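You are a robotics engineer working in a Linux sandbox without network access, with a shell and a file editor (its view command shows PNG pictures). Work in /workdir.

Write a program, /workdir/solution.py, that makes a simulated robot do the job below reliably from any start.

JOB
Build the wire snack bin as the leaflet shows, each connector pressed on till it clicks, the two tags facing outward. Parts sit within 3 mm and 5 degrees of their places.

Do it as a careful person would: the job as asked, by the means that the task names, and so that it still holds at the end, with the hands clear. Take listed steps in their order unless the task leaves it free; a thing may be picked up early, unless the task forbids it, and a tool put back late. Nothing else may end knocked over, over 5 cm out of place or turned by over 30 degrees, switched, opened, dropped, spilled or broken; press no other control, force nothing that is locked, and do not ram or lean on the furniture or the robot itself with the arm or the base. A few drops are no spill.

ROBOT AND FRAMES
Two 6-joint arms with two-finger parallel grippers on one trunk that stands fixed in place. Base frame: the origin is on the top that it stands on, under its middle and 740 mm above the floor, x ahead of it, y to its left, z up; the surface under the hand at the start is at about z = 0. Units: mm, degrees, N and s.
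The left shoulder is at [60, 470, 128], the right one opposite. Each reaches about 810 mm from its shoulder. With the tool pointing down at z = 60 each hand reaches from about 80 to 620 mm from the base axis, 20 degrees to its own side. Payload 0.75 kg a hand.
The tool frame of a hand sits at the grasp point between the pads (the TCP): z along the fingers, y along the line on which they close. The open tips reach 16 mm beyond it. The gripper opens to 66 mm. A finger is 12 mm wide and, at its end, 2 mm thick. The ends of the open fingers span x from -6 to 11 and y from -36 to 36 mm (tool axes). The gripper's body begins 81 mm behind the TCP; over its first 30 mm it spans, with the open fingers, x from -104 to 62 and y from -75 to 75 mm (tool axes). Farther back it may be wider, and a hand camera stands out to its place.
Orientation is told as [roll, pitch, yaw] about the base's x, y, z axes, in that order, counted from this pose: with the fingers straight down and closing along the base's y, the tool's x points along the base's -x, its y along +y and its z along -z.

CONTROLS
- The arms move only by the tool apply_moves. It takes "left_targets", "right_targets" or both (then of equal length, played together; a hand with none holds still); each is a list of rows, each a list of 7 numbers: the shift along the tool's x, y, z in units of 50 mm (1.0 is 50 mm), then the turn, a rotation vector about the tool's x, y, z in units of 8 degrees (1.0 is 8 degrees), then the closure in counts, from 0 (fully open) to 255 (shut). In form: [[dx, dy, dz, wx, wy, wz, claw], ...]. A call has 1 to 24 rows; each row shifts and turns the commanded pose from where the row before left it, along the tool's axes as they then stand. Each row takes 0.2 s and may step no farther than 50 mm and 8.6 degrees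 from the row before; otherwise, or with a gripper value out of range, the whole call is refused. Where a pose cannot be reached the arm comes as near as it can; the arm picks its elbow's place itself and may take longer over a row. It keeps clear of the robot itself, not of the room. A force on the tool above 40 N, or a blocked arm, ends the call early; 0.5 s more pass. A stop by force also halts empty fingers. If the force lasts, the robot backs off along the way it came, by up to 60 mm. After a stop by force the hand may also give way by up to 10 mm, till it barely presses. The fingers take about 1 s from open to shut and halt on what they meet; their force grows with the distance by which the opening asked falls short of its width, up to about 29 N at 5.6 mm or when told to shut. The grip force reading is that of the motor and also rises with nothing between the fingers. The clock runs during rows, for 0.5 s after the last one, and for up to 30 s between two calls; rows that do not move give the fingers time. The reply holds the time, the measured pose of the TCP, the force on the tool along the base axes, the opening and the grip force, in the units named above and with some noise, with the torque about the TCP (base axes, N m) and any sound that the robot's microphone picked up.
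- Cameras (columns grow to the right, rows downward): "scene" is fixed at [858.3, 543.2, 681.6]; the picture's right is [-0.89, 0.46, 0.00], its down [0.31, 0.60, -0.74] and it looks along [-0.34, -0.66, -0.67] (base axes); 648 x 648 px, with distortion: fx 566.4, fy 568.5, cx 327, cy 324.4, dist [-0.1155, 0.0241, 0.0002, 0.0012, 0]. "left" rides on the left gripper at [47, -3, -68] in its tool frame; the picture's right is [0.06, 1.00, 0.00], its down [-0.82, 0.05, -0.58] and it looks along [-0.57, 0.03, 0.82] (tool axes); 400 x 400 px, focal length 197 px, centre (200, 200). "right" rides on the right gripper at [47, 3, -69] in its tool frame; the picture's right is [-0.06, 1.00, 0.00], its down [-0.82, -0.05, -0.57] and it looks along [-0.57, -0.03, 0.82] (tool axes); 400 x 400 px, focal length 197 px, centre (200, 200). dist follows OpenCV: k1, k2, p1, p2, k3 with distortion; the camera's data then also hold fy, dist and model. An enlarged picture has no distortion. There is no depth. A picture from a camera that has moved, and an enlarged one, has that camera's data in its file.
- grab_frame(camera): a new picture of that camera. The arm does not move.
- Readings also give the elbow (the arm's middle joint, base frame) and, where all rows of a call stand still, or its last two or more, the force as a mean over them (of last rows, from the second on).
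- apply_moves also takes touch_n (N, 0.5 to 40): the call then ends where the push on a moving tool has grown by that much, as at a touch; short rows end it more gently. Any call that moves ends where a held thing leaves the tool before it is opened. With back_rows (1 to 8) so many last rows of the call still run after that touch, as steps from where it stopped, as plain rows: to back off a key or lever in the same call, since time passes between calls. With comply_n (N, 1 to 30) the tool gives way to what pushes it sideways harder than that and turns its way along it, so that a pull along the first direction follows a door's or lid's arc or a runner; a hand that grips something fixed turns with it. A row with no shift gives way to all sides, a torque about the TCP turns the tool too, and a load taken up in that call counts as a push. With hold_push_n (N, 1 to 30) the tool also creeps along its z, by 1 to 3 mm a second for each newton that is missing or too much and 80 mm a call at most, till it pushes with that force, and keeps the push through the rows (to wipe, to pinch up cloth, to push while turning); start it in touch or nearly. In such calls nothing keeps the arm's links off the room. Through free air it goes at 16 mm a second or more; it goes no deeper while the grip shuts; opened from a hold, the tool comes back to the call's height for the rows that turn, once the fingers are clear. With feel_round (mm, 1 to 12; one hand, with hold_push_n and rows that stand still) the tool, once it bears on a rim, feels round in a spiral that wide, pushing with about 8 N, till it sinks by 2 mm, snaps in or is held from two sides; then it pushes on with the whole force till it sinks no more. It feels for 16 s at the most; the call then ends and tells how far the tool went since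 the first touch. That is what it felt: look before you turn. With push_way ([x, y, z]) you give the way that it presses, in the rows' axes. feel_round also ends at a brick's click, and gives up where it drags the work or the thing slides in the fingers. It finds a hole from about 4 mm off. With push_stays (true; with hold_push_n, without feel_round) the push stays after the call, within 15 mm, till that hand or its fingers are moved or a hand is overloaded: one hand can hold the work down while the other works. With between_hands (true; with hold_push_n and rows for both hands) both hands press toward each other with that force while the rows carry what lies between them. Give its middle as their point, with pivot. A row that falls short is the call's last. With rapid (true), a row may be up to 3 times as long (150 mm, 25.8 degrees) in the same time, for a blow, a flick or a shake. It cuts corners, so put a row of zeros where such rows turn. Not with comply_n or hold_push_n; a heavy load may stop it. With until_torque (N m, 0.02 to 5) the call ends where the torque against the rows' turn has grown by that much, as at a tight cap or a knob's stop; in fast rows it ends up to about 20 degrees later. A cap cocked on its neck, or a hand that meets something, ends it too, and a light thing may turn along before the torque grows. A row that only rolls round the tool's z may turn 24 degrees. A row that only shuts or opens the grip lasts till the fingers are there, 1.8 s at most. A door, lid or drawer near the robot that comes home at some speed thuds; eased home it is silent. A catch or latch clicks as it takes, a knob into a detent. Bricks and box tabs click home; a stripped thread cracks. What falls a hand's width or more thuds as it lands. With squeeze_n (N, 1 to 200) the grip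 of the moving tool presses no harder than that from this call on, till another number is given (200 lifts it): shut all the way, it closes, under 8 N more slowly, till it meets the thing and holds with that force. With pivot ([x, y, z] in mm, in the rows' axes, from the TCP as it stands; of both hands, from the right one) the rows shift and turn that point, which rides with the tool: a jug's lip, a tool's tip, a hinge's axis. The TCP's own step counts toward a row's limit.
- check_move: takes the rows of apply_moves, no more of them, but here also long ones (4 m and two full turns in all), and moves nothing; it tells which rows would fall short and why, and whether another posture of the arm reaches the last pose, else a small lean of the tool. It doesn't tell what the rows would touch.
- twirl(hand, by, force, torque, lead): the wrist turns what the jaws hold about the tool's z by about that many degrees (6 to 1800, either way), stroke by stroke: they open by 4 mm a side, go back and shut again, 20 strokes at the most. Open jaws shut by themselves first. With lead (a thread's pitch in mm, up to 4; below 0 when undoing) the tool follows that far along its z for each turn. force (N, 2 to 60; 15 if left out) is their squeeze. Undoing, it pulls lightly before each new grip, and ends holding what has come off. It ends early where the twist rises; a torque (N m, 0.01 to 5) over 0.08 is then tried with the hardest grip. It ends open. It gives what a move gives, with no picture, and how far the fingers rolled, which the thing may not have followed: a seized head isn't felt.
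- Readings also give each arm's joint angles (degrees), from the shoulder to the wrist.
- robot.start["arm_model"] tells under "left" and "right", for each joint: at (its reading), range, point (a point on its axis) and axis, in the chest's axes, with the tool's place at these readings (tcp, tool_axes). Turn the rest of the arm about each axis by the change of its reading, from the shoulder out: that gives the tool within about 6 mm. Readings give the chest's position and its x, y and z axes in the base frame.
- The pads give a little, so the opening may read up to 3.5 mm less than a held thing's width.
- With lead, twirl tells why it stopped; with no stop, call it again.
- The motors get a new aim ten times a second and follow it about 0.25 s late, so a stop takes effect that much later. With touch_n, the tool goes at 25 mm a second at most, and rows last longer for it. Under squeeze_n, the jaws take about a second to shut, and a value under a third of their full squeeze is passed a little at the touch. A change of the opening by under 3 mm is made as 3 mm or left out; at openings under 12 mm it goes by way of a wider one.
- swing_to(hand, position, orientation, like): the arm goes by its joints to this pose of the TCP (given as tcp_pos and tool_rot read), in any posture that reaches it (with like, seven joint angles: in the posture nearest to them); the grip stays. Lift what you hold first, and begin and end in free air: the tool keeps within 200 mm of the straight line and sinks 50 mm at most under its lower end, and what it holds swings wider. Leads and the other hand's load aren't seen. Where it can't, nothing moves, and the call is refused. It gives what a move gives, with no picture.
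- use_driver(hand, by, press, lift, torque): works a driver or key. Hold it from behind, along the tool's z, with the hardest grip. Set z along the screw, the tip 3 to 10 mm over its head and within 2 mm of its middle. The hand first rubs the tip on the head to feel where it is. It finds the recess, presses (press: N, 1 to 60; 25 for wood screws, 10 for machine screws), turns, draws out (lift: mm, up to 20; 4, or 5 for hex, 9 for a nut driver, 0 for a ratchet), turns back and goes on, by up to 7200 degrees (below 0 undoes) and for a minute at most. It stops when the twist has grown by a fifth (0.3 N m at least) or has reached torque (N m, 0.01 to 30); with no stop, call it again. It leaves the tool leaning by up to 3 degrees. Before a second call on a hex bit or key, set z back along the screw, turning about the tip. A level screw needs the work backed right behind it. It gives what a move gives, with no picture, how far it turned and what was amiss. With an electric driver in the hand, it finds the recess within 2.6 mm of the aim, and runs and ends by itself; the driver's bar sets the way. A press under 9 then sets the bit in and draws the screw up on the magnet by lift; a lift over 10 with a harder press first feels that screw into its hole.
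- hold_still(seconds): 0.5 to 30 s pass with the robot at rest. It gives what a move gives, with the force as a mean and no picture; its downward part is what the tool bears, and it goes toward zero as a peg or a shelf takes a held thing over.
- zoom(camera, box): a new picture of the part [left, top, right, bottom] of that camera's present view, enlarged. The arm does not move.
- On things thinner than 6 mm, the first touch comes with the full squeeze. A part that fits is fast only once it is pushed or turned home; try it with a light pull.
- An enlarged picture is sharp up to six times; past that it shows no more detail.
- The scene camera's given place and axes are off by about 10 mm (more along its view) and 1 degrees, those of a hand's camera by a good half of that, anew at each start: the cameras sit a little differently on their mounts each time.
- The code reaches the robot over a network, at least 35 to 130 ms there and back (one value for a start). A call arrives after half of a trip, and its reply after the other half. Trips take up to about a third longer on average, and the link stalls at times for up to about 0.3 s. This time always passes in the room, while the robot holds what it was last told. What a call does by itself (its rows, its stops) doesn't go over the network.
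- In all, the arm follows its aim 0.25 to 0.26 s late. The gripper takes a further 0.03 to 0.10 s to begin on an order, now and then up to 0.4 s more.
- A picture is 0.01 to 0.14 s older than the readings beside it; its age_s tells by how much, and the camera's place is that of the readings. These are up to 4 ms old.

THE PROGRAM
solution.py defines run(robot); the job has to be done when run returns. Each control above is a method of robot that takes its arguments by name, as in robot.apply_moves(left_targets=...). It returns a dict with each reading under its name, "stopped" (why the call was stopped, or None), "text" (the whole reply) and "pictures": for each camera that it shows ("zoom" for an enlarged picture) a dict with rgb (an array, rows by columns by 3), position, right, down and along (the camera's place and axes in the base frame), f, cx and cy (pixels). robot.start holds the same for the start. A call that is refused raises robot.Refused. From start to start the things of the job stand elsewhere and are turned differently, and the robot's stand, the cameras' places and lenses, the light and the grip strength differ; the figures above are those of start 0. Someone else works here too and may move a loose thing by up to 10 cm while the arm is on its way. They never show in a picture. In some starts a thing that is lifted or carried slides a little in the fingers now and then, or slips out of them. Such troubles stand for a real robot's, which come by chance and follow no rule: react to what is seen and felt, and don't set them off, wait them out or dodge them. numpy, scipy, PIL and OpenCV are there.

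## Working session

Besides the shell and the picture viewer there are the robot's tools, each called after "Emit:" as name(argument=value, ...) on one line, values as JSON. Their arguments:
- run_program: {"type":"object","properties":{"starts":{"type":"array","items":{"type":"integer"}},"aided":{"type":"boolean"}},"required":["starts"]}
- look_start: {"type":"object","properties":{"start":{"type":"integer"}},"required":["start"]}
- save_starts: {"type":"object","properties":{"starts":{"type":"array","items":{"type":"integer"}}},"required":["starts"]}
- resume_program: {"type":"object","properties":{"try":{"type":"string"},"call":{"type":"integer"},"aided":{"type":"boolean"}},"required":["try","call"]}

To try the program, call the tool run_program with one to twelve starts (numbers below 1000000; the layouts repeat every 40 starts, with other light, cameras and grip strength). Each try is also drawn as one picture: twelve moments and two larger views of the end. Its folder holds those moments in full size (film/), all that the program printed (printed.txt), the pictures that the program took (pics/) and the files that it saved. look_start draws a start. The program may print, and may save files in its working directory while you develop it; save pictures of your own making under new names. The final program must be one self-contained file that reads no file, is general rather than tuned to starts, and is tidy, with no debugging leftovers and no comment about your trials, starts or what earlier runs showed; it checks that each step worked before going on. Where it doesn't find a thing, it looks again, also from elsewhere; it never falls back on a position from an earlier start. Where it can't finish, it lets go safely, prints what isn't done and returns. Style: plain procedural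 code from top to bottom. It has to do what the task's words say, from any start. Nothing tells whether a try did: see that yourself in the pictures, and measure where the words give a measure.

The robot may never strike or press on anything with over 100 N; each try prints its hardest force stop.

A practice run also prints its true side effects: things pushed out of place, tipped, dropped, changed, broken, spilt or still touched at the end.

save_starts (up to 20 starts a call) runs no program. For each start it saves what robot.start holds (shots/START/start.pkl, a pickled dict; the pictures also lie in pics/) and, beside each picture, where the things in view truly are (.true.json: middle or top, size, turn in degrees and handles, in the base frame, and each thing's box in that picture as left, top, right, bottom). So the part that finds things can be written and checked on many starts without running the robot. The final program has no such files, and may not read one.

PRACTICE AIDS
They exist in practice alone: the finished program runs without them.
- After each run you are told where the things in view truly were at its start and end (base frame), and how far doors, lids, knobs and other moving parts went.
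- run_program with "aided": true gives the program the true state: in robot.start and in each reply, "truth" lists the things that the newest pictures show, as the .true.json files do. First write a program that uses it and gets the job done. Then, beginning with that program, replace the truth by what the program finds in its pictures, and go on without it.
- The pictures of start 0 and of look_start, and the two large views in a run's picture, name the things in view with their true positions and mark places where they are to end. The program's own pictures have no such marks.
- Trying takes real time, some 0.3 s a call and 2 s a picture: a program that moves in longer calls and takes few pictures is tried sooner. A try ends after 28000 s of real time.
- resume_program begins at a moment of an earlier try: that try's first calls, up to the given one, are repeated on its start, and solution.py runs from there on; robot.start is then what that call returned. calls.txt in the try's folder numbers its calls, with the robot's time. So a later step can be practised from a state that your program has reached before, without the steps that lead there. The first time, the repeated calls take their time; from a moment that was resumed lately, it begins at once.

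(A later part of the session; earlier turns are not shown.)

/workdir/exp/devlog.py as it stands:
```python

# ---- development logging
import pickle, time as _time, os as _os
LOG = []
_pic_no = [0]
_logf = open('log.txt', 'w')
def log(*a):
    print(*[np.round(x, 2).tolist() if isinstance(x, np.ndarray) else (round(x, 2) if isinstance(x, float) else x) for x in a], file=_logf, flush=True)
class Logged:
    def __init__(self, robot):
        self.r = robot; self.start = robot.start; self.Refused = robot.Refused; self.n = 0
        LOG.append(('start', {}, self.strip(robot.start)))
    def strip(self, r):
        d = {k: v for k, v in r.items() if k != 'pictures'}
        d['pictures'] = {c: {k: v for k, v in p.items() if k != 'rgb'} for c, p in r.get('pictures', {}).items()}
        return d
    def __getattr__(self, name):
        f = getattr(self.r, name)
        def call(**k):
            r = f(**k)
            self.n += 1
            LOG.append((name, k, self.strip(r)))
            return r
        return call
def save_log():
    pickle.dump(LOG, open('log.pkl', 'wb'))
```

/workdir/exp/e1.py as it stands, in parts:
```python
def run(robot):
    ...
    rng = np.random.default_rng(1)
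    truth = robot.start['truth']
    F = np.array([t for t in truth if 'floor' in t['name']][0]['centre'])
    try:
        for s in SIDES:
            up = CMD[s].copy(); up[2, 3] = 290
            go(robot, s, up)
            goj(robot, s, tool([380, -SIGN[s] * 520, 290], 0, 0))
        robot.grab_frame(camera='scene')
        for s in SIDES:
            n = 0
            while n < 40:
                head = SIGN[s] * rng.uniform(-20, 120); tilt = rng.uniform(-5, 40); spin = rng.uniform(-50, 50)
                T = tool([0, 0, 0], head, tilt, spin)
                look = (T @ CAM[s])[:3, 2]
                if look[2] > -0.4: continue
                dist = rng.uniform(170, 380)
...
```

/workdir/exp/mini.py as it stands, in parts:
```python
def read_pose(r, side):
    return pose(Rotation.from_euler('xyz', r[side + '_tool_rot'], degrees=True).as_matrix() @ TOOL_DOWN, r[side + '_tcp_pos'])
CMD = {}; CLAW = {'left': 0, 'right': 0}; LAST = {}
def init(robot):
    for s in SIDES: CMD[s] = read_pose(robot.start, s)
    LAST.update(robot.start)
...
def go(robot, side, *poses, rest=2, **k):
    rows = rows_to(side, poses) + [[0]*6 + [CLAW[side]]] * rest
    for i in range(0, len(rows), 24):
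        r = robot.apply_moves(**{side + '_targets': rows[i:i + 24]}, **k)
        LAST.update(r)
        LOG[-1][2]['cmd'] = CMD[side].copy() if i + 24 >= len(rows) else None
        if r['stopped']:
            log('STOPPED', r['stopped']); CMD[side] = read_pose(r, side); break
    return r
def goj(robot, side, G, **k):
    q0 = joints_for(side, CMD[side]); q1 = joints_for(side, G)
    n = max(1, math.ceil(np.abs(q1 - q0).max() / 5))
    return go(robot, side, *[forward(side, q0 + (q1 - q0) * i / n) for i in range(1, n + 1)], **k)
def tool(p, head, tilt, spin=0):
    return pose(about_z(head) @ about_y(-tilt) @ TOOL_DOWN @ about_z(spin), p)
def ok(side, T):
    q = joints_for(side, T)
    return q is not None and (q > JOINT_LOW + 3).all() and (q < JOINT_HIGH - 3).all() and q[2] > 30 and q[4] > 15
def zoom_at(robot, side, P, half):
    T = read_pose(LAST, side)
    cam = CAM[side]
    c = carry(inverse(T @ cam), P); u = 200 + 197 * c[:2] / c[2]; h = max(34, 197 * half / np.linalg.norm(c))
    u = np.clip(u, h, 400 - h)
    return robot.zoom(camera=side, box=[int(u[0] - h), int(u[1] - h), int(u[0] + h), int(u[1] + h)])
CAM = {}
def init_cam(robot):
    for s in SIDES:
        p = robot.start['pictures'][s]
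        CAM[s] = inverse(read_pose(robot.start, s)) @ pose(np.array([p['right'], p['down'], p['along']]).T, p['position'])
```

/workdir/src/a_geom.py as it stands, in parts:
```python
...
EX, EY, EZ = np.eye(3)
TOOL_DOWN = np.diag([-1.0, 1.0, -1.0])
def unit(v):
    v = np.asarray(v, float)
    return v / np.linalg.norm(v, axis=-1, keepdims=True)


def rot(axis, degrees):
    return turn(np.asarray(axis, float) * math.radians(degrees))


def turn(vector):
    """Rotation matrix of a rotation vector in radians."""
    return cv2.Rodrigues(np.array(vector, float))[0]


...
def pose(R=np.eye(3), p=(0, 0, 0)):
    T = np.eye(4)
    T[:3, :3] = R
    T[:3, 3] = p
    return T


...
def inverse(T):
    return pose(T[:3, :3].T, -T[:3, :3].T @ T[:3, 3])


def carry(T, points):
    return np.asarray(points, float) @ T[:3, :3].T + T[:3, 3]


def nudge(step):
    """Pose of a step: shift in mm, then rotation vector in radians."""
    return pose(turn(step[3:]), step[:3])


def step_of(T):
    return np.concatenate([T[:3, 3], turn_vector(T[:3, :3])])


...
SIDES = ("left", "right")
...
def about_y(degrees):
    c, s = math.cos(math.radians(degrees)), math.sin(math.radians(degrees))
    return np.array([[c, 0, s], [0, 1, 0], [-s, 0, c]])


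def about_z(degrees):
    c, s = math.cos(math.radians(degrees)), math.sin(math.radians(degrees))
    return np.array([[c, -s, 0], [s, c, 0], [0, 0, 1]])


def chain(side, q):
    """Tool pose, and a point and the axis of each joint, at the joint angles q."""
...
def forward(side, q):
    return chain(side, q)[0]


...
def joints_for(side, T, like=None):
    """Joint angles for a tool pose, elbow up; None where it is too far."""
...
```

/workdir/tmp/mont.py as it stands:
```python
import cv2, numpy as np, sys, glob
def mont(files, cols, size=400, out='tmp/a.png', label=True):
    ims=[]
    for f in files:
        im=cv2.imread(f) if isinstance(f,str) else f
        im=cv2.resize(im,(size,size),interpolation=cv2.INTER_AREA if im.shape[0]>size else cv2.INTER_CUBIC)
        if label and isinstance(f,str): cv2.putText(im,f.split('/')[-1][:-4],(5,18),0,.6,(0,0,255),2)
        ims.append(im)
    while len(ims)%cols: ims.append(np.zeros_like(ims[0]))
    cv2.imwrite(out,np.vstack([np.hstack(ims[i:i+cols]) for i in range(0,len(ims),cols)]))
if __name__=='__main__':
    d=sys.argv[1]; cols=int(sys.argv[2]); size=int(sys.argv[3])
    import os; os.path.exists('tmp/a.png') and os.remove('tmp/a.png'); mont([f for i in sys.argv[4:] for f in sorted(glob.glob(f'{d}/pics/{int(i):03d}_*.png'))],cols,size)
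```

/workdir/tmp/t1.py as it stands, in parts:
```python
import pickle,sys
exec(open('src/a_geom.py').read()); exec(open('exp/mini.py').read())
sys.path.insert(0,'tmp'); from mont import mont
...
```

View /workdir/tmp/a.png

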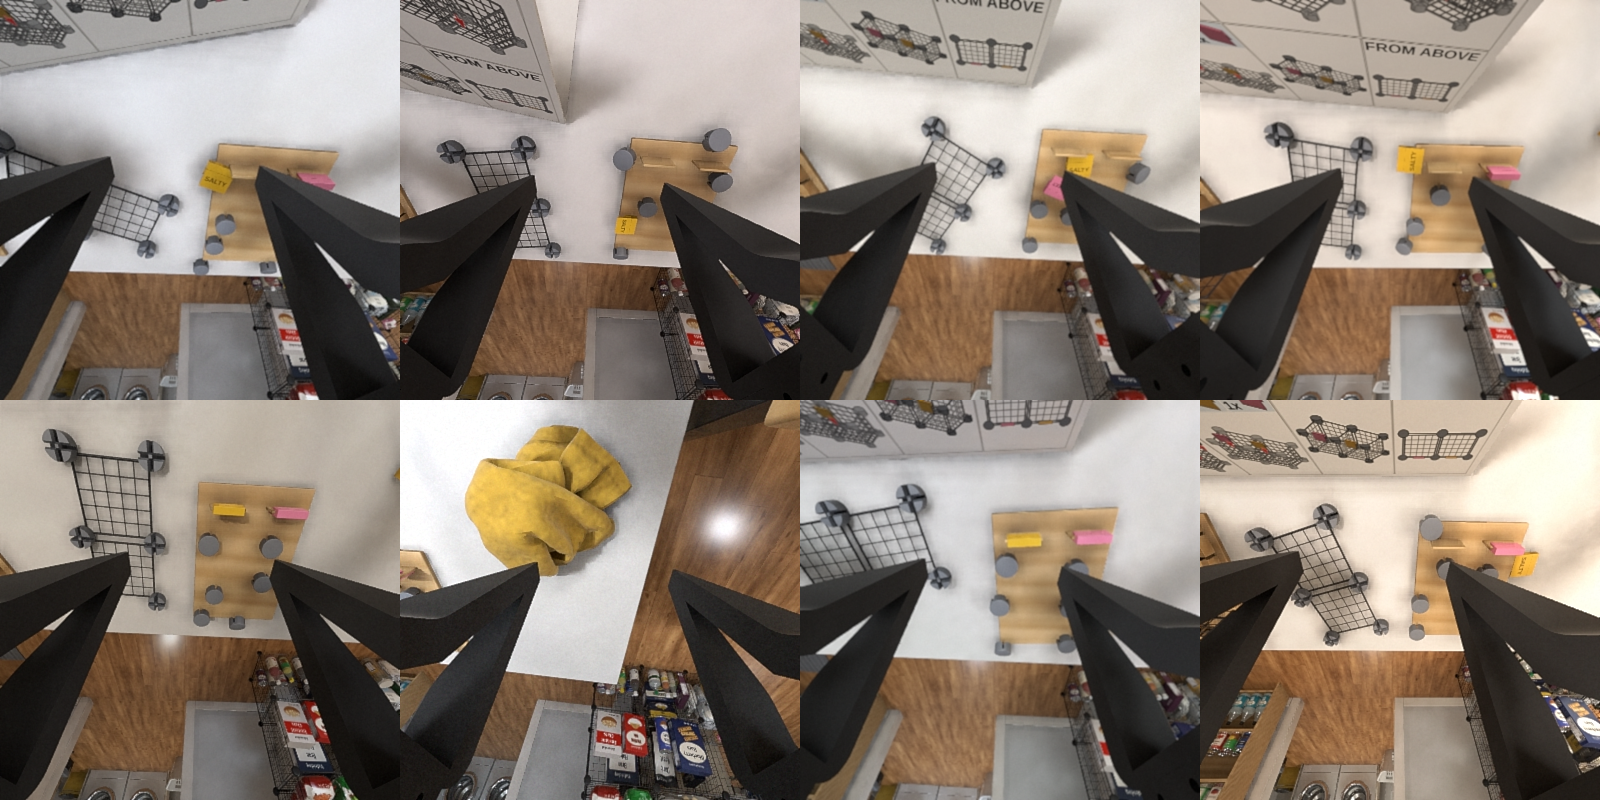

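```bash
cd /workdir; cat > tmp/v0.py <<'EOF'
import pickle,sys,glob,json
exec(open('src/a_geom.py').read()); exec(open('exp/mini.py').read())
sys.path.insert(0,'tmp'); from mont import mont
def load_view(f):
    j=json.load(open(f[:-4]+'.json')); bgr=cv2.imread(f)
    R=np.array([j['right'],j['down'],j['along']]).T; u,_,vt=np.linalg.svd(R)
    return SimpleNamespace(bgr=bgr,gray=cv2.cvtColor(bgr,cv2.COLOR_BGR2GRAY).astype(np.float32),C=pose(u@vt,j['position']),f=j['f'],c=np.array([j['cx'],j['cy']])-0.5)
def proj(v,X): return v.c+v.f*X[...,:2]/X[...,2:]
def grid_wires(h=56,inner=(-33.6,-11.2,11.2,33.6),r=2,ri=1):
    W=[]
    for a in (-h,*inner,h):
        rr=r if abs(a)==h else ri
        W+= [[a,0,-h,a,0,h,rr],[-h,0,a,h,0,a,rr]]
    return np.array(W,float)
def move_w(T,W): return np.hstack([carry(T,W[:,:3]),carry(T,W[:,3:6]),W[:,6:]])
def floor_wires(z=5,c=62.5,**k):
    return np.vstack([move_w(pose(rot(EX,90),(s*c,0,z)),grid_wires(**k)) for s in (-1,1)])
FEET=np.array([[x,y,0] for x in(-125,0,125) for y in(-62.5,62.5)],float)
def samples(W,n=10):
    t=(np.arange(n)+.5)/n; t=np.array([(i+o)/5 for i in range(5) for o in(.3,.5,.7)])
    P=W[:,None,:3]+t[None,:,None]*(W[:,None,3:6]-W[:,None,:3]); D=np.repeat(unit(W[:,3:6]-W[:,:3])[:,None],len(t),1)
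    return P.reshape(-1,3),D.reshape(-1,3),np.repeat(W[:,6],len(t)),np.repeat(np.arange(len(W)),len(t))
def look(img,uv): 
    return cv2.remap(img,uv[...,0].astype(np.float32),uv[...,1].astype(np.float32),cv2.INTER_LINEAR,borderMode=cv2.BORDER_REPLICATE)
def measure(v,M,P,D,r,search):
    X=carry(M,P); uv=proj(v,X); t=unit(proj(v,X+D@M[:3,:3].T)-uv); n=t[:,::-1]*[1,-1]
    w=np.maximum(r*v.f/X[:,2],1.0)
    s=np.arange(-search,search+.01,.25)
    g=cv2.GaussianBlur(v.gray,(0,0),.7)
    def at(o): return sum(look(g,uv[:,None]+n[:,None]*(s[None]+o[:,None])[...,None]+k*t[:,None]) for k in(-1,0,1))/3
    a=at(-w-.8)-at(-w+.8); b=at(w+.8)-at(w-.8)
    sc=np.sqrt(np.maximum(a,0)*np.maximum(b,0))
    k=np.argmax(sc*np.exp(-.5*(s/search)**2),1); k=np.clip(k,1,len(s)-2); i=np.arange(len(k))
    y0,y1,y2=sc[i,k-1],sc[i,k],sc[i,k+1]
    off=s[k]+.25*np.clip(.5*(y0-y2)/np.minimum(y0-2*y1+y2,-1e-6),-1,1)
    good=(y1>6)&(uv>4).all(1)&(uv<v.gray.shape[0]-5).all(1)&(X[:,2]>20)
    return uv+n*off[:,None],n,good,y1
def hidden(M,P):
    eye=inverse(M)[:3,3]; h=np.zeros(len(P),bool)
    for z in np.linspace(0,22,8):
        Q=P+(eye-P)*(np.maximum(z-P[:,2],0)/(eye[2]-P[:,2]))[:,None]
        h|=(np.linalg.norm(Q[:,None,:2]-FEET[None,:,:2],axis=2)<22).any(1)
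    return h
def coarse(v,M,P,rng):
    g=np.log(v.gray+20); k=int(8*v.f/M[2,3])|1
    d=cv2.GaussianBlur(cv2.morphologyEx(g,cv2.MORPH_BLACKHAT,np.ones((max(k,5),)*2,np.uint8)),(0,0),max(1,1.2*v.f/M[2,3])); d=np.minimum(d,np.percentile(d,95))
    best=(-1,)
    for roll in range(-8,9,2):
      for sc in(.95,.975,1,1.025,1.05):
        M2=pose(rot(unit(M[:3,3]),roll))@M; M2[:3,3]*=sc
        uv=np.round(proj(v,carry(M2,P))).astype(int); T=np.zeros_like(d); ok=((uv>=0)&(uv<400)).all(1); T[uv[ok,1],uv[ok,0]]=1
        c=cv2.matchTemplate(cv2.copyMakeBorder(d,*[rng]*4,cv2.BORDER_CONSTANT),T,cv2.TM_CCORR)
        _,m,_,l=cv2.minMaxLoc(c)
        if m>best[0]: best=(m,M2,np.array(l)-rng)
    _,M2,l=best; a=unit(M2[:3,3]); b=unit([*(proj(v,M2[:3,3])+l-v.c)/v.f,1])
    return pose(turn(np.cross(a,b)))@M2
def fit(views,M,W,searches=(5,3,2,1.5)):
    P,D,r,idx=samples(W)
    for se in searches:
        vis=~hidden(M,P)
        obs=[(v,)+measure(v,M,P,D,r,se*max(1,v.f/400)) for v in views]
        for it in range(4):
            H=np.zeros((6,6)); b=np.zeros(6); res=[]
            for v,uv,n,good,sc in obs:
                g=good&vis; X=carry(M,P[g]); e=((uv[g]-proj(v,X))*n[g]).sum(1)
                a=np.c_[n[g],-(n[g]*X[:,:2]).sum(1)/X[:,2]]*v.f/X[:,2:]; a=a@M[:3,:3]
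                J=np.c_[a,np.cross(P[g],a)]; w=1/(1+(e/(se*.2*max(1,v.f/400)))**2)**2/.3**2
                H+=J.T@(J*w[:,None]); b+=J.T@(w*e); res.append((g,e))
            M=M@nudge(np.linalg.solve(H+1e-6*np.eye(6),b))
    return M,H,res,obs
def draw(v,M,W,k=2):
    im=cv2.resize(v.bgr,None,fx=k,fy=k,interpolation=cv2.INTER_CUBIC)
    for w in W:
        a,b=((proj(v,carry(M,w[:6].reshape(2,3)))+.5)*k-.5)*16
        cv2.line(im,tuple(a.astype(int)),tuple(b.astype(int)),(0,255,0),1,cv2.LINE_AA,4)
    return im
if __name__=='__main__':
  for run in sys.argv[1:]:
    L=pickle.load(open(run+'/log.pkl','rb')); fl=[t for t in L[0][2]['truth'] if 'floor' in t['name']][0]
    F=pose(about_z(fl['yaw']),[*fl['centre'][:2],0]); W=floor_wires(); out=[]; ims=[]; acc=[[] for _ in W]
    for i,(name,k,r) in enumerate(L):
        if name=='grab_frame' and k['camera']!='scene':
            s=k['camera']; v=load_view(f'{run}/pics/{i:03d}_{s}.png'); z=load_view(f'{run}/pics/{i+1:03d}_zoom.png')
            M=inverse(v.C)@F; P=samples(W)[0]
            M=coarse(v,M,P[~hidden(M,P)],30)
            M,H,res,obs=fit([v,z],M,W)
            g,e=res[1]; 
            E=step_of(inverse(v.C)@F@inverse(M))
            out.append(dict(side=s,i=i,M=M,H=H,C=v.C,r=L[i-1][2],n=(np.abs(e)<.6).sum(),med=np.median(np.abs(e)),F=F,prev=[x[2] for x in L[:i-1] if x[0]=='apply_moves' and s+'_targets' in x[1]][-1]))
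            if len(ims)<6 and len(out)%5==1: ims.append(draw(z,M,W))
    print([(o['n'].item(),round(o['med'].item(),2)) for o in out][::4])
    pickle.dump(out,open(run+'/fits.pkl','wb')); mont(ims,3,520)
EOF
rm tmp/a.png; time python3 tmp/v0.py runs/005_start5 runs/005_start18
```

```text
Traceback (most recent call last):
  File "/workdir/tmp/v0.py", line 83, in <module>
    s=k['camera']; v=load_view(f'{run}/pics/{i:03d}_{s}.png'); z=load_view(f'{run}/pics/{i+1:03d}_zoom.png')
                     ~~~~~~~~~^^^^^^^^^^^^^^^^^^^^^^^^^^^^^^^
  File "/workdir/tmp/v0.py", line 5, in load_view
    j=json.load(open(f[:-4]+'.json')); bgr=cv2.imread(f)
                ~~~~^^^^^^^^^^^^^^^^
FileNotFoundError: [Errno 2] No such file or directory: 'runs/005_start5/pics/007_left.json'

real	0m0.649s
user	0m0.664s
sys	0m0.080s
```

View /workdir/tmp/a.png

```text
The path /workdir/tmp/a.png does not exist. Please provide a valid path.
```

```bash
cd /workdir; head -12 runs/005_start5/calls.txt; ls runs/005_start5/pics | grep png | head -12; ls runs/005_start5/pics | grep png | tail -4;  ls runs/005_start5/pics | grep -c png; python3 -c "
import pickle
L=pickle.load(open('runs/005_start5/log.pkl','rb')); print([l[0] for l in L[:12]], len(L), sum(bool(l[2]['pictures']) for l in L))"
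```

```text
1 1.4 s apply_moves
2 4.2 s apply_moves
3 5.8 s apply_moves
4 7.8 s apply_moves
5 7.9 s grab_frame
6 11.4 s apply_moves
7 11.5 s grab_frame
8 11.6 s zoom
9 14.0 s apply_moves
10 14.1 s grab_frame
11 14.2 s zoom
12 18.4 s apply_moves
000_left.png
000_right.png
000_scene.png
006_scene.png
008_left.png
009_zoom.png
012_left.png
013_zoom.png
015_left.png
016_zoom.png
019_left.png
020_zoom.png
278_right.png
279_zoom.png
282_right.png
283_zoom.png
164
['start', 'apply_moves', 'apply_moves', 'apply_moves', 'apply_moves', 'grab_frame', 'apply_moves', 'grab_frame', 'zoom', 'apply_moves', 'grab_frame', 'zoom'] 253 162
```

```bash
cd /workdir; python3 - <<'EOF'
s=open('tmp/v0.py').read()
s=s.replace("    for i,(name,k,r) in enumerate(L):\n","    files=dict(zip([i for i,l in enumerate(L) if i and l[2]['pictures']],sorted(glob.glob(run+'/pics/*.png'),key=lambda f:int(f.split('/')[-1].split('_')[0]))[3:]))\n    for i,(name,k,r) in enumerate(L):\n")
s=s.replace("f'{run}/pics/{i:03d}_{s}.png'","files[i]").replace("f'{run}/pics/{i+1:03d}_zoom.png'","files[i+1]").replace("out.append(dict(side=s,","out.append(dict(files=(files[i],files[i+1]),side=s,")
open('tmp/v0.py','w').write(s)
EOF
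time python3 tmp/v0.py runs/005_start5 runs/005_start18
```

```text
[(305, 0.06), (305, 0.07), (303, 0.08), (303, 0.06), (303, 0.06), (305, 0.09), (315, 0.06), (310, 0.07), (309, 0.06), (305, 0.06), (314, 0.07), (295, 0.05), (311, 0.06), (303, 0.1), (318, 0.07), (316, 0.1), (307, 0.08), (316, 0.07), (319, 0.06), (315, 0.1)]
[(302, 0.07), (304, 0.08), (313, 0.07), (312, 0.07), (309, 0.06), (296, 0.08), (312, 0.07), (312, 0.08), (310, 0.06), (293, 0.07), (308, 0.06), (317, 0.06), (319, 0.06), (321, 0.07), (280, 0.1), (311, 0.1), (309, 0.06), (296, 0.08), (265, 0.07), (314, 0.06)]
real	0m44.559s
user	0m40.965s
sys	0m3.358s
```

View /workdir/tmp/a.png

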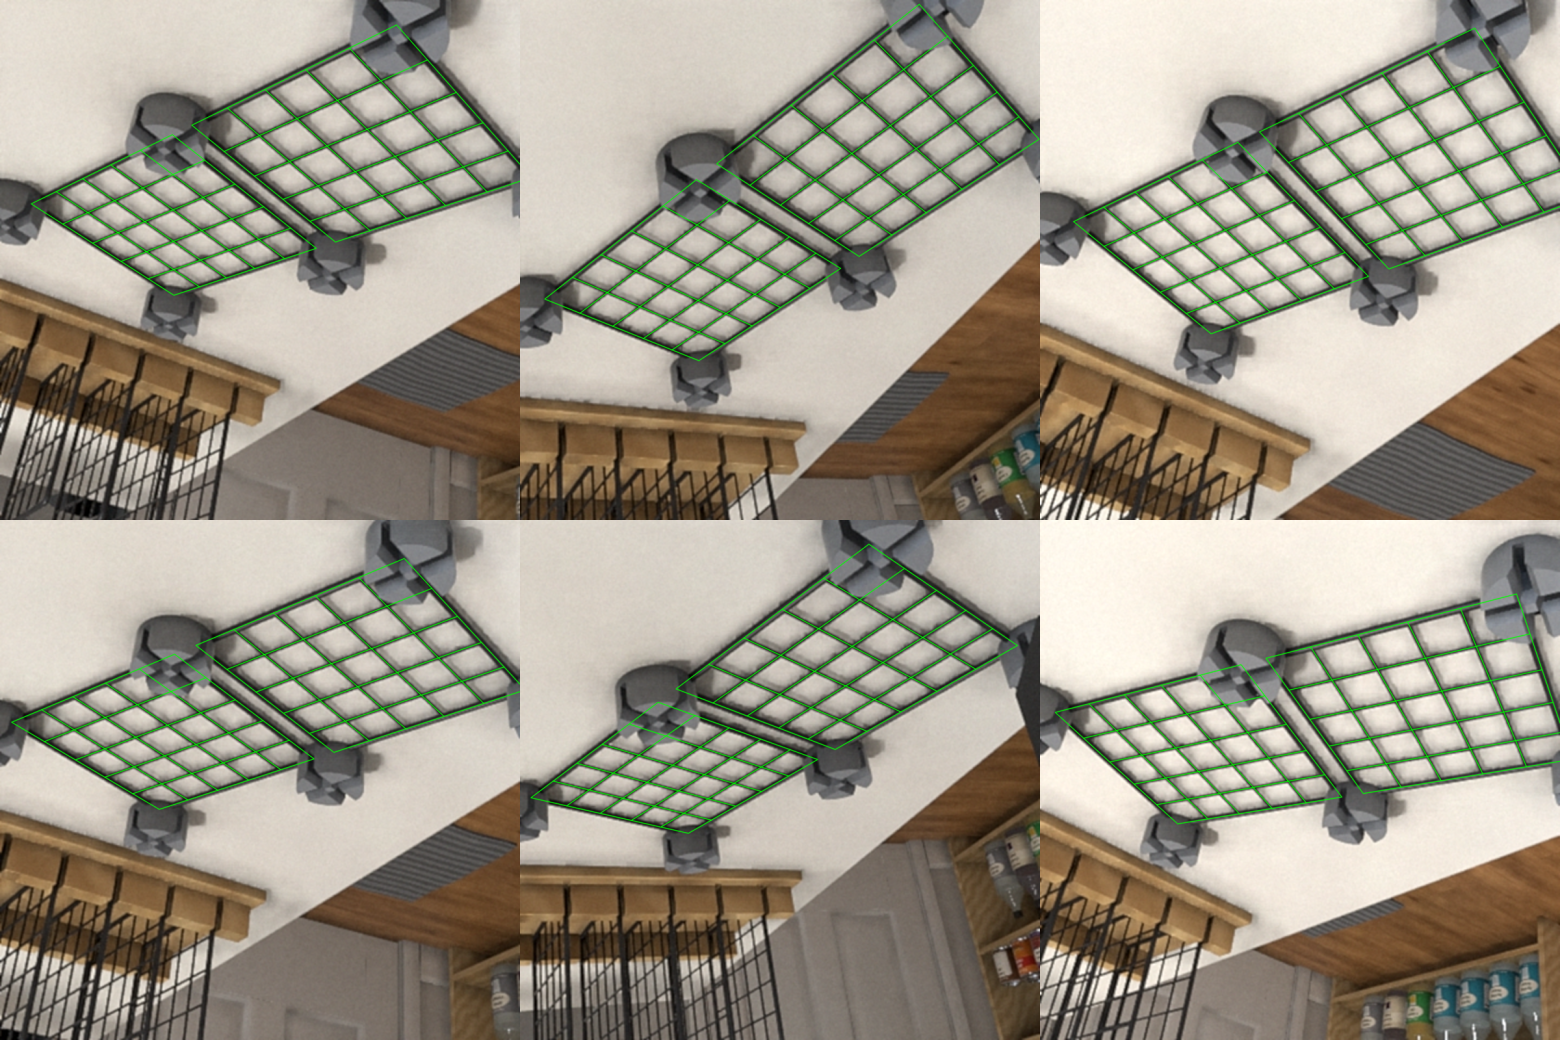

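```bash
cd /workdir; cat > tmp/k0.py <<'EOF'
import pickle,sys
exec(open('src/a_geom.py').read()); exec(open('exp/mini.py').read())
from scipy.optimize import least_squares
np.set_printoptions(precision=2,suppress=True,linewidth=170)
def gravity(side,q):
    T,p,a=chain(side,q)
    coms=[((p[1]+p[2])/2,.8,1),((p[2]+p[3])/2,.7,2),(carry(T,[-8,0,-110]),.8,5)]
    g=np.zeros(6)
    for c,m,last in coms:
        for j in range(last+1): g[j]+=a[j]@np.cross((c-p[j])/1000,[0,0,-9.81*m])
    return g
for run in sys.argv[1:]:
  O=pickle.load(open(run+'/fits.pkl','rb'))
  for side in SIDES:
    D=[o for o in O if o['side']==side]
    Ts=[read_pose(o['r'],side) for o in D]
    mounts=np.array([step_of(inverse(T)@o['C']) for T,o in zip(Ts,D)]); mount=nudge(mounts.mean(0))
    print(run,side,'mount spread',mounts[:,:3].std(0),np.degrees(mounts[:,3:].std(0)))
    Q=np.array([joints_for(side,T) for T in Ts]); Qc=np.array([joints_for(side,o['r']['cmd']) for o in D]); Qp=np.array([joints_for(side,read_pose(o['prev'],side)) for o in D])
    G=np.array([gravity(side,q) for q in Q]); S=np.sign(Q-Qp)
    for j in range(6):
        A=np.c_[np.ones(len(Q)),S[:,j],G[:,j]]; use=np.abs(Q-Qp)[:,j]>3; x=np.linalg.lstsq(A[use],(Q-Qc)[use,j],rcond=None)[0]
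        print('  joint',j,'lag const,fric,grav',x,'res',((Q-Qc)[use,j]-A[use]@x).std().round(3))
    true=[o['F']@inverse(o['M']) for o in D]
    E=np.array([step_of(inverse(T@mount)@C) for T,C in zip(Ts,true)]); E[:,3:]=np.degrees(E[:,3:]); print('  raw err mean',E.mean(0),'sd',E.std(0))
    for name,mask in (('mount',[0,0,0]),('off',[1,0,0]),('off+grav',[1,1,0]),('all',[1,1,1])):
        def res(x,prior=True):
            out=[]
            for q,g,s,C in zip(Q,G,S,true):
                T=forward(side,q+mask[0]*x[:6]+mask[1]*x[6:12]*g+mask[2]*x[12:18]*s)@nudge(x[18:24]*[1,1,1,.01745,.01745,.01745])@mount
                e=step_of(inverse(T)@nudge([x[24],x[25],x[26],0,0,0])@D[0]['F']@pose(about_z(x[27]))@inverse(D[0]['F'])@C); e[3:]=np.degrees(e[3:])*4; out.append(e)
            return np.r_[np.ravel(out),x*np.r_[[.05]*18,[.05]*6,.6,.6,.1,.6]] if prior else np.array(out)*[1,1,1,.25,.25,.25]
        x=least_squares(res,np.zeros(28)).x
        print('  ',name,'res',res(x,False).std(0))
    print('     off',x[:6],'grav',x[6:12],'play',x[12:18],'\n     mount',x[18:24],'floor',x[24:])
EOF
python3 tmp/k0.py runs/005_start5 runs/005_start18
```

```text
runs/005_start5 left mount spread [0.35 0.27 0.19] [0.05 0.05 0.03]
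  joint 0 lag const,fric,grav [ 0.29 -0.06  0.  ] res 0.19
  joint 1 lag const,fric,grav [-0.25 -0.66  0.16] res 0.211
  joint 2 lag const,fric,grav [-2.41 -0.43  0.9 ] res 0.409
  joint 3 lag const,fric,grav [-1.14 -0.15  0.07] res 0.14
  joint 4 lag const,fric,grav [-0.19 -0.24 -0.31] res 0.252
  joint 5 lag const,fric,grav [ 0.3  -0.11 -6.88] res 0.257
  raw err mean [  0.64   0.52 -10.85  -0.64  -0.88  -2.95] sd [1.93 2.91 1.57 1.87 0.99 1.06]
   mount res [1.28 1.2  1.02 1.87 0.98 1.06]
   off res [0.4  0.38 0.28 0.06 0.06 0.04]
   off+grav res [0.39 0.38 0.27 0.06 0.05 0.04]
   all res [0.38 0.33 0.26 0.06 0.06 0.04]
     off [-1.41 -0.16 -0.51  3.04  1.97  0.7 ] grav [-0.    0.02 -0.02 -0.18 -0.1  -0.1 ] play [ 0.   -0.01  0.04 -0.01  0.02  0.01] 
     mount [ 2.98 -3.4  -6.5   0.17 -0.16 -0.7 ] floor [-0.79  0.58  0.92  0.93]
runs/005_start5 right mount spread [0.19 0.15 0.18] [0.04 0.05 0.03]
  joint 0 lag const,fric,grav [ 0.43 -0.05  0.  ] res 0.127
  joint 1 lag const,fric,grav [-0.36 -0.88  0.16] res 0.255
  joint 2 lag const,fric,grav [ 3.39 -0.45 -0.8 ] res 0.392
  joint 3 lag const,fric,grav [-1.16 -0.1  -0.09] res 0.146
  joint 4 lag const,fric,grav [-0.39 -0.23  0.9 ] res 0.238
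  joint 5 lag const,fric,grav [ 0.36 -0.12 -5.13] res 0.257
  raw err mean [ 3.    4.84 14.46  0.21 -1.17 -1.11] sd [1.09 1.62 0.81 0.78 0.37 0.34]
   mount res [0.58 0.61 0.58 0.78 0.4  0.32]
   off res [0.27 0.42 0.42 0.05 0.05 0.04]
   off+grav res [0.27 0.39 0.38 0.06 0.05 0.04]
   all res [0.27 0.39 0.37 0.06 0.05 0.04]
     off [ 0.76  0.07 -1.21 -1.54 -0.7   0.04] grav [-0.    0.01  0.32 -0.05 -0.37  0.06] play [-0.    0.02  0.   -0.01 -0.    0.03] 
     mount [-9.3  -2.27 10.8   0.18  0.34  0.04] floor [ 0.4   0.38 -2.52  0.69]
runs/005_start18 left mount spread [0.21 0.36 0.2 ] [0.04 0.03 0.03]
  joint 0 lag const,fric,grav [-0.05 -0.06  0.  ] res 0.155
  joint 1 lag const,fric,grav [-0.7  -0.72  0.19] res 0.207
  joint 2 lag const,fric,grav [-4.42 -0.23  1.23] res 0.344
  joint 3 lag const,fric,grav [ 0.08 -0.16 -0.79] res 0.155
  joint 4 lag const,fric,grav [ 0.26 -0.11 -0.46] res 0.216
  joint 5 lag const,fric,grav [ 0.06 -0.19 -0.64] res 0.168
  raw err mean [-0.9   3.49  0.49 -2.44  0.01 -2.19] sd [1.63 1.52 1.1  0.91 1.55 1.04]
   mount res [1.26 1.44 0.95 0.95 1.41 1.02]
   off res [0.18 0.38 0.33 0.05 0.04 0.05]
   off+grav res [0.18 0.38 0.33 0.05 0.03 0.04]
   all res [0.18 0.36 0.31 0.05 0.04 0.04]
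     off [-1.03 -0.17 -0.06  3.22 -0.78 -0.01] grav [-0.    0.   -0.01 -0.33 -0.15 -0.45] play [ 0.02 -0.   -0.02  0.   -0.01  0.01] 
     mount [-5.1   2.33  0.52 -0.23 -0.38  0.01] floor [ 2.71 -2.77 -0.74 -0.48]
runs/005_start18 right mount spread [0.17 0.24 0.16] [0.04 0.03 0.03]
  joint 0 lag const,fric,grav [-0.21 -0.03  0.  ] res 0.173
  joint 1 lag const,fric,grav [-1.58 -0.8   0.26] res 0.227
  joint 2 lag const,fric,grav [ 6.99 -0.18 -1.93] res 0.397
  joint 3 lag const,fric,grav [ 0.23 -0.1  -1.35] res 0.212
  joint 4 lag const,fric,grav [-0.15 -0.2  -0.51] res 0.274
  joint 5 lag const,fric,grav [-0.15 -0.11 -3.15] res 0.224
  raw err mean [-7.4  -4.06  2.05 -0.19  2.38 -2.5 ] sd [2.19 0.85 3.58 0.57 1.66 1.88]
   mount res [2.27 0.57 3.27 0.55 1.69 1.85]
   off res [2.1  1.04 3.54 0.39 1.48 1.82]
   off+grav res [1.88 0.99 3.46 0.41 1.26 1.51]
   all res [1.71 1.02 3.57 0.4  1.28 1.48]
     off [-0.38  1.6   2.1   0.58 -3.27 -1.67] grav [   0.     -0.12    0.15   -3.53   -2.94 -151.48] play [-0.03 -0.16 -0.26 -0.09 -0.05 -0.03] 
     mount [ 3.3   1.46  7.7  -0.04  0.35 -1.67] floor [  3.27   3.46 -23.23  -0.99]
```

```bash
cd /workdir; cat > tmp/k1.py <<'EOF'
exec(open('tmp/k0.py').read().split('for run in')[0])
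for run in sys.argv[1:]:
  O=pickle.load(open(run+'/fits.pkl','rb'))
  for side in SIDES:
    D=[o for o in O if o['side']==side]
    Ts=[read_pose(o['r'],side) for o in D]
    mounts=np.array([step_of(inverse(T)@o['C']) for T,o in zip(Ts,D)]); mount=nudge(mounts.mean(0))
    true=[o['F']@inverse(o['M']) for o in D]
    for src,TT in (('tcp',Ts),('cam',[o['C']@inverse(mount) for o in D])):
      Q=np.array([joints_for(side,T) for T in TT]); G=np.array([gravity(side,q) for q in Q])
      for mask in ((1,0),(1,1)):
        def res(x,prior=True):
            out=[]
            for q,g,C in zip(Q,G,true):
                T=forward(side,q+mask[0]*x[:6]+mask[1]*x[6:12]*g)@nudge(x[18:24]*[1,1,1,.01745,.01745,.01745])@mount
                e=step_of(inverse(T)@nudge([x[24],x[25],x[26],0,0,0])@D[0]['F']@pose(about_z(x[27]))@inverse(D[0]['F'])@C); e[3:]=np.degrees(e[3:])*4; out.append(e)
            return np.r_[np.ravel(out),x*np.r_[[.05]*18,[.02]*6,.6,.6,.1,.6]] if prior else np.array(out)*[1,1,1,.25,.25,.25]
        x=least_squares(res,np.zeros(28),loss='soft_l1',f_scale=.3).x; r=res(x,False); bad=np.abs(r).max(1)>2
        print(run[-7:],side,src,mask,'res',r[~bad].std(0).round(3).tolist(),'bad',[(D[i]['i'],int(D[i]['n'])) for i in np.where(bad)[0]])
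    print('     off',x[:6],'grav',x[6:12],'mount',x[18:24],'floor',x[24:])
    print('   nominal mount',mounts.mean(0)[:3],np.degrees(mounts.mean(0)[3:]))
EOF
python3 tmp/k1.py runs/005_start5 runs/005_start18
```

```text
_start5 left tcp (1, 0) res [0.404, 0.38, 0.268, 0.059, 0.057, 0.037] bad []
_start5 left tcp (1, 1) res [0.407, 0.377, 0.262, 0.061, 0.052, 0.036] bad []
_start5 left cam (1, 0) res [0.374, 0.391, 0.253, 0.055, 0.061, 0.035] bad []
_start5 left cam (1, 1) res [0.386, 0.391, 0.24, 0.06, 0.051, 0.029] bad []
     off [-1.36 -0.09 -0.71  3.    1.95  0.19] grav [-0.    0.01  0.03 -0.36 -0.12 -0.6 ] mount [ 3.03 -3.15 -6.04  0.22 -0.12 -1.21] floor [-0.48  0.29  0.75  0.88]
   nominal mount [ 46.91  -2.45 -67.67] [-28.01 -26.39  83.6 ]
_start5 right tcp (1, 0) res [0.275, 0.422, 0.422, 0.048, 0.046, 0.043] bad []
_start5 right tcp (1, 1) res [0.271, 0.395, 0.392, 0.058, 0.046, 0.043] bad []
_start5 right cam (1, 0) res [0.289, 0.461, 0.41, 0.046, 0.051, 0.042] bad []
_start5 right cam (1, 1) res [0.291, 0.436, 0.377, 0.056, 0.047, 0.042] bad []
     off [ 0.74 -0.08 -0.82 -1.56 -0.66  0.02] grav [ 0.    0.02  0.2   0.1  -0.18  1.44] mount [-9.31 -2.12 10.94  0.16  0.32  0.06] floor [ 0.19  0.16 -2.12  0.7 ]
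   nominal mount [ 47.07   3.07 -68.25] [-26.97 -28.47  90.22]
start18 left tcp (1, 0) res [0.201, 0.363, 0.318, 0.048, 0.037, 0.043] bad []
start18 left tcp (1, 1) res [0.206, 0.368, 0.304, 0.044, 0.032, 0.039] bad []
start18 left cam (1, 0) res [0.279, 0.335, 0.335, 0.035, 0.03, 0.036] bad []
start18 left cam (1, 1) res [0.285, 0.346, 0.311, 0.032, 0.022, 0.027] bad []
     off [-1.14  0.01 -0.62  3.23 -0.86  0.  ] grav [-0.   -0.    0.14 -0.42 -0.23 -1.03] mount [-4.48  2.39  1.49 -0.24 -0.36  0.01] floor [ 4.22 -1.87 -2.57 -0.33]
   nominal mount [ 47.81  -2.69 -67.79] [-28.11 -26.39  83.63]
start18 right tcp (1, 0) res [0.224, 0.223, 0.322, 0.048, 0.045, 0.048] bad [(145, 21)]
start18 right tcp (1, 1) res [0.21, 0.241, 0.255, 0.05, 0.044, 0.047] bad [(145, 21)]
start18 right cam (1, 0) res [0.239, 0.226, 0.327, 0.036, 0.033, 0.046] bad [(145, 21)]
start18 right cam (1, 1) res [0.229, 0.245, 0.279, 0.038, 0.03, 0.043] bad [(145, 21)]
     off [-0.23 -0.17 -0.12  0.66  0.04 -0.49] grav [ 0.    0.02  0.08  0.06 -0.06 -1.21] mount [ 3.33 -2.01  6.95 -0.   -0.02 -3.14] floor [-1.18 -0.82 -3.08 -0.45]
   nominal mount [ 47.34   2.75 -68.29] [-26.91 -28.56  90.17]
```

```bash
cd /workdir; cat >> exp/mini.py <<'EOF'
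OFF = {'left': np.array([-1.14, 0.01, -0.2, 3.23, -0.86, 0.]), 'right': np.array([-0.23, -0.17, 0., 0.66, 0.04, -3.3])}
def sync(robot, side, T):
    e = Rotation.from_matrix(T[:3, :3] @ TOOL_DOWN).as_euler('xyz', degrees=True)
    q = joints_for(side, T)
    r = robot.swing_to(hand=side, position=T[:3, 3].tolist(), orientation=e.tolist(), like=np.insert(q, 2, 0).tolist())
    CMD[side] = T.copy(); LAST.update(r); LOG[-1][2]['cmd'] = T.copy()
    return r
def to_read(side, T): return forward(side, joints_for(side, T) - OFF[side])
def true_now(side): return forward(side, joints_for(side, read_pose(LAST, side)) + OFF[side])
def settle(robot, side, T, n=3):
    q = joints_for(side, T) - OFF[side]
    for i in range(n):
        e = q - joints_for(side, read_pose(LAST, side))
        go(robot, side, forward(side, joints_for(side, CMD[side]) + e), rest=3)
def look_pose(side, P, head, down, dist):
    R = about_z(head) @ about_y(-(90 - down - 35)) @ TOOL_DOWN
    C = R @ CAM[side][:3, :3]
    return pose(R, np.array(P) - C[:, 2] * dist - R @ CAM[side][:3, 3])
EOF
cat > exp/e2.py <<'EOF'

def run(robot):
    robot = Logged(robot); init(robot); init_cam(robot)
    try:
        for s in SIDES:
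            up = CMD[s].copy(); up[2, 3] = 290
            go(robot, s, up)
        sync(robot, 'right', tool([420, -480, 250], 0, 0))
        for T in (tool([330, -500, 200], 0, 0), tool([580, -120, 200], 40, 35)):
            s = 'right'
            sync(robot, s, T); q0 = joints_for(s, T)
            log('sync', joints_for(s, read_pose(LAST, s)) - q0)
            for k in [0, 0] + list(range(1, 9)) + list(range(7, -8, -1)) + list(range(-6, 1)) + [0]:
                q = q0 + k * 0.25
                go(robot, s, forward(s, q), rest=2)
                log(k * .25, joints_for(s, read_pose(LAST, s)) - q, LAST['right_mean force'])
        sync(robot, 'right', tool([420, -480, 250], 0, 0))
        s = 'left'
        for P, head, down, dist, half in (([375, 355, 36], -60, 45, 170, 35), ([375, 355, 36], -90, 35, 150, 35), ([375, 265, 36], -20, 45, 170, 35), ([375, 265, 36], -125, 40, 170, 35),
                                   ([435, 350, 19], -35, 30, 150, 25), ([505, 270, 19], -40, 50, 160, 25), ([408, -96, 10], -58, 30, 330, 25)):
            T = look_pose(s, P, head, down, dist); log(ok(s, T), T[:3, 3])
            if not ok(s, T): continue
            U = T.copy(); U[2, 3] = 180
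            H = CMD[s].copy(); H[2, 3] = max(180, H[2, 3])
            go(robot, s, H); goj(robot, s, to_read(s, U)); go(robot, s, to_read(s, T)); settle(robot, s, T, 1)
            robot.grab_frame(camera=s); zoom_at(robot, s, P, half * 1.3)
        sync(robot, 'left', tool([440, 120, 230], -90, 50))
        sync(robot, 'right', tool([440, -60, 230], 90, 50))
        for spin in (0, 80):
            goj(robot, 'right', tool([440, -60, 230], 90, 50, spin))
            for claw in (0, 128, 255):
                CLAW['right'] = claw; go(robot, 'right', rest=7); log(claw, LAST['right_gripper_width'], LAST['right_finger_force'])
                zoom_at(robot, 'left', carry(true_now('right'), [0, 0, -50]), 110)
                if spin == 0: robot.grab_frame(camera='right')
    finally:
        save_log()
EOF
cat src/a_geom.py exp/devlog.py exp/mini.py exp/e2.py > solution.py
```

```text
(no output)
```

Emit:
run_program(starts=[18], aided=true)

```text
start 18: the program ran to its end; ended at 178 s after 135 calls; force stops 1, the hardest at 45 N; side effects: none; picture: runs/006_start18/film.png
truly, at the start (base frame, mm): wire bin floor middle [515.0, -6.0, 10.0], turned -113.0 degrees; wire grid middle [598.0, -281.0, 67.0], turned 87.0 degrees; wire grid middle [561.0, -279.0, 67.0], turned 87.0 degrees; wire grid middle [524.0, -277.0, 67.0], turned 87.0 degrees; wire grid middle [487.0, -274.0, 67.0], turned 87.0 degrees; wire grid middle [450.0, -272.0, 67.0], turned 87.0 degrees; wire grid middle [413.0, -270.0, 67.0], turned 87.0 degrees; wire grid middle [376.0, -268.0, 67.0], turned 87.0 degrees; sweet tag middle [375.0, 355.0, 36.0], turned 90.0 degrees; salty tag middle [375.0, 265.0, 36.0], turned 90.0 degrees; slotted connector middle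 [581.0, 234.0, 19.0], turned -106.0 degrees; slotted connector middle [575.0, 350.0, 19.0], turned 115.0 degrees; slotted connector middle [505.0, 270.0, 19.0], turned 140.0 degrees; slotted connector middle [505.0, 350.0, 19.0], turned 165.0 degrees; slotted connector middle [435.0, 270.0, 19.0], turned -170.0 degrees; slotted connector middle [435.0, 350.0, 19.0], turned -145.0 degrees
truly, at the end (base frame, mm): wire bin floor middle [515.0, -6.0, 10.0], turned -113.0 degrees; wire grid middle [598.0, -281.0, 67.0], turned 87.0 degrees; wire grid middle [561.0, -279.0, 67.0], turned 87.0 degrees; wire grid middle [524.0, -277.0, 67.0], turned 87.0 degrees; wire grid middle [487.0, -274.0, 67.0], turned 87.0 degrees; wire grid middle [450.0, -272.0, 67.0], turned 87.0 degrees; wire grid middle [413.0, -270.0, 67.0], turned 87.0 degrees; wire grid middle [376.0, -268.0, 67.0], turned 87.0 degrees; sweet tag middle [383.0, 352.0, 36.0], turned 90.0 degrees; salty tag middle [383.0, 262.0, 36.0], turned 90.0 degrees; slotted connector middle [589.0, 232.0, 19.0], turned -105.0 degrees; slotted connector middle [583.0, 348.0, 19.0], turned 115.0 degrees; slotted connector middle [513.0, 268.0, 19.0], turned 140.0 degrees; slotted connector middle [513.0, 348.0, 19.0], turned 165.0 degrees; slotted connector middle [443.0, 267.0, 19.0], turned -170.0 degrees; slotted connector middle [443.0, 347.0, 19.0], turned -145.0 degrees
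```

```bash
cd /workdir; cat runs/006_start18/log.txt | tr -d ' ' ; ls runs/006_start18/pics/*.png | xargs -n1 basename | tr '\n' ' '
```

```text
sync[0.08,1.04,-0.08,0.08,0.16,-0.13]
0.0[0.07,1.02,0.03,0.06,0.16,-0.13][2.65,-0.16,1.11]
0.0[0.05,1.01,0.06,0.06,0.14,-0.16][2.49,-0.04,0.7]
0.25[-0.15,0.67,0.13,-0.01,-0.11,-0.28][1.93,-0.37,0.38]
0.5[0.01,0.47,0.08,-0.19,-0.2,-0.12][1.15,-0.35,0.6]
0.75[-0.18,0.16,0.13,-0.19,-0.16,-0.33][0.47,-0.28,0.53]
1.0[-0.14,-0.05,0.28,-0.27,-0.34,-0.3][0.24,-0.11,1.03]
1.25[-0.32,0.01,0.1,-0.18,0.06,-0.0][-0.16,-0.28,0.73]
1.5[-0.3,-0.16,0.13,-0.16,-0.04,-0.11][0.49,-0.11,0.83]
1.75[-0.26,0.1,0.04,-0.08,0.06,-0.18][0.21,0.14,0.71]
2.0[-0.27,-0.11,0.26,-0.15,-0.19,-0.2][0.21,-0.42,0.91]
1.75[0.08,0.3,0.51,0.08,0.19,0.06][-0.96,-0.14,-0.49]
1.5[0.17,0.56,0.71,-0.07,0.26,0.18][-0.8,-0.13,-0.49]
1.25[0.24,0.81,0.76,-0.01,0.31,0.25][-0.92,0.13,-0.87]
1.0[0.28,0.91,0.69,-0.01,0.21,0.31][0.1,0.06,-1.5]
0.75[0.01,0.98,0.62,0.07,0.24,0.04][0.69,-0.11,-1.07]
0.5[0.01,0.79,0.86,0.2,-0.06,0.14][0.96,0.25,-1.01]
0.25[0.28,0.89,1.0,-0.01,0.0,0.36][0.15,0.02,-1.38]
0.0[0.21,0.87,0.81,0.12,0.04,0.4][0.51,0.0,-0.94]
-0.25[0.31,0.85,0.94,0.02,0.14,0.44][0.74,0.07,-0.81]
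-0.5[0.24,0.85,0.97,0.15,0.04,0.39][0.77,0.4,-1.3]
-0.75[0.41,0.94,0.75,-0.03,0.27,0.6][0.3,0.0,-1.85]
-1.0[0.27,0.79,0.9,0.13,0.1,0.48][0.13,0.21,-0.99]
-1.25[0.15,1.08,0.83,0.14,0.28,-0.11][0.5,0.0,-1.5]
-1.5[0.08,0.86,0.93,0.33,0.22,-0.16][0.51,-0.08,-1.36]
-1.75[0.04,0.79,0.77,0.11,0.33,-0.13][0.85,-0.12,-0.97]
-1.5[-0.1,0.46,0.55,-0.01,-0.06,-0.28][0.87,-0.35,-0.73]
-1.25[-0.05,0.17,0.31,-0.1,-0.14,-0.26][0.68,-0.38,0.2]
-1.0[0.16,0.06,0.08,-0.17,-0.0,0.41][-0.22,0.12,0.1]
-0.75[0.21,-0.1,0.23,-0.19,-0.21,0.43][0.37,-0.29,1.37]
-0.5[0.08,0.33,0.13,-0.19,0.06,0.16][-0.05,-0.12,0.42]
-0.25[0.01,0.21,0.08,-0.29,-0.1,0.08][-0.26,-0.01,0.73]
0.0[-0.02,0.22,0.07,-0.2,-0.31,-0.1][0.14,0.03,1.25]
0.0[0.0,0.23,0.09,-0.21,-0.25,-0.07][0.11,0.17,0.69]
sync[0.18,0.37,1.03,-0.17,0.3,0.22]
0.0[0.12,0.4,0.82,-0.1,0.18,0.15][-4.4,-2.69,-0.94]
0.0[0.12,0.46,0.69,-0.1,0.25,0.15][-4.14,-2.57,-1.26]
0.25[-0.16,0.75,0.27,-0.1,0.37,-0.11][-3.73,-2.39,-1.2]
0.5[-0.14,0.49,0.09,-0.23,0.06,-0.11][-0.62,0.0,0.7]
0.75[-0.02,0.29,0.68,-0.35,-0.16,-0.0][0.87,0.53,1.14]
1.0[-0.02,0.55,0.22,-0.31,0.21,0.16][-1.53,-0.95,0.18]
1.25[-0.03,0.29,0.58,-0.36,-0.32,0.15][0.47,0.15,1.4]
1.5[-0.06,0.6,0.41,-0.15,0.21,0.12][-1.75,-1.39,0.13]
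1.75[-0.07,0.52,0.21,-0.39,0.04,0.16][-1.42,-1.26,-0.09]
2.0[0.08,0.59,0.14,-0.64,0.06,0.35][-1.17,-0.64,0.73]
1.75[0.27,0.89,0.35,-0.31,0.32,0.42][-2.95,-2.04,-1.13]
1.5[0.01,1.21,0.09,0.05,0.35,-0.01][-0.69,-0.51,-0.16]
1.25[0.16,1.39,0.44,0.06,0.27,0.08][0.93,0.88,-0.06]
1.0[0.12,1.62,0.51,0.14,0.11,-0.11][1.94,1.22,0.22]
0.75[0.09,1.86,0.64,0.21,0.39,-0.18][0.09,-0.06,-1.04]
0.5[0.21,1.96,0.47,0.0,0.35,0.13][-0.05,-0.02,-1.12]
0.25[0.08,2.22,0.41,0.18,0.5,-0.06][2.74,1.82,-0.34]
0.0[0.23,2.44,-0.06,-0.13,0.83,0.27][0.74,-0.14,-1.18]
-0.25[0.17,2.18,0.34,-0.0,0.21,0.09][3.55,2.43,0.26]
-0.5[0.15,2.27,0.54,0.23,0.46,-0.04][1.98,1.33,-1.15]
-0.75[0.16,2.29,0.55,0.03,0.51,0.13][1.76,1.02,-1.01]
-1.0[0.09,2.38,0.55,0.32,0.56,-0.12][0.76,0.7,-1.13]
-1.25[0.04,2.32,0.41,0.18,0.53,0.08][0.94,0.95,-0.9]
-1.5[0.12,2.36,0.23,0.04,0.53,-0.01][2.58,1.57,-0.5]
-1.75[0.04,2.08,0.28,0.16,0.24,-0.09][3.31,1.84,-0.48]
-1.5[-0.2,1.83,0.25,-0.12,0.08,-0.26][4.63,2.78,0.97]
-1.25[-0.06,1.6,0.4,-0.38,0.04,-0.01][3.4,1.95,0.89]
-1.0[0.02,1.28,0.44,-0.31,-0.14,0.21][2.51,1.45,0.53]
-0.75[-0.12,0.99,0.44,-0.34,-0.05,0.14][2.63,1.1,0.77]
-0.5[-0.15,0.81,0.48,-0.12,-0.18,-0.05][1.53,0.91,1.05]
-0.25[-0.05,0.6,0.29,-0.25,-0.0,0.08][0.94,0.68,1.22]
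0.0[-0.13,0.3,0.73,-0.05,-0.33,-0.08][-0.1,0.24,0.25]
0.0[-0.12,0.35,0.64,-0.07,-0.2,-0.05][-1.1,-0.51,0.37]
True[340.59,406.77,97.4]
True[371.78,410.37,74.25]
True[315.36,282.53,97.4]
True[410.31,322.26,91.76]
True[385.24,380.92,52.28]
STOPPEDstoppedinrow3(lefthand):theforceonthetoolpasseditslimitat45N(thereadingsarefromafterthestop);thecommandedposeisnowthemeasuredone
True[464.39,299.42,77.93]
True[286.28,80.75,133.04]
066.00.1
12833.00.1
2550.026.1
066.00.1
12833.00.0
2550.025.8
000_left.png 000_right.png 000_scene.png 093_left.png 094_zoom.png 100_left.png 101_zoom.png 108_left.png 109_zoom.png 116_left.png 117_zoom.png 123_left.png 124_zoom.png 130_left.png 131_zoom.png 137_left.png 138_zoom.png 144_zoom.png 145_right.png 147_zoom.png 148_right.png 150_zoom.png 151_right.png 155_zoom.png 157_zoom.png 159_zoom.png 
```

```bash
cd /workdir; python3 tmp/mont.py runs/006_start18 4 400 94 101 109 117 124 131 138 145 144 150 155 151
```

```text
(no output)
```

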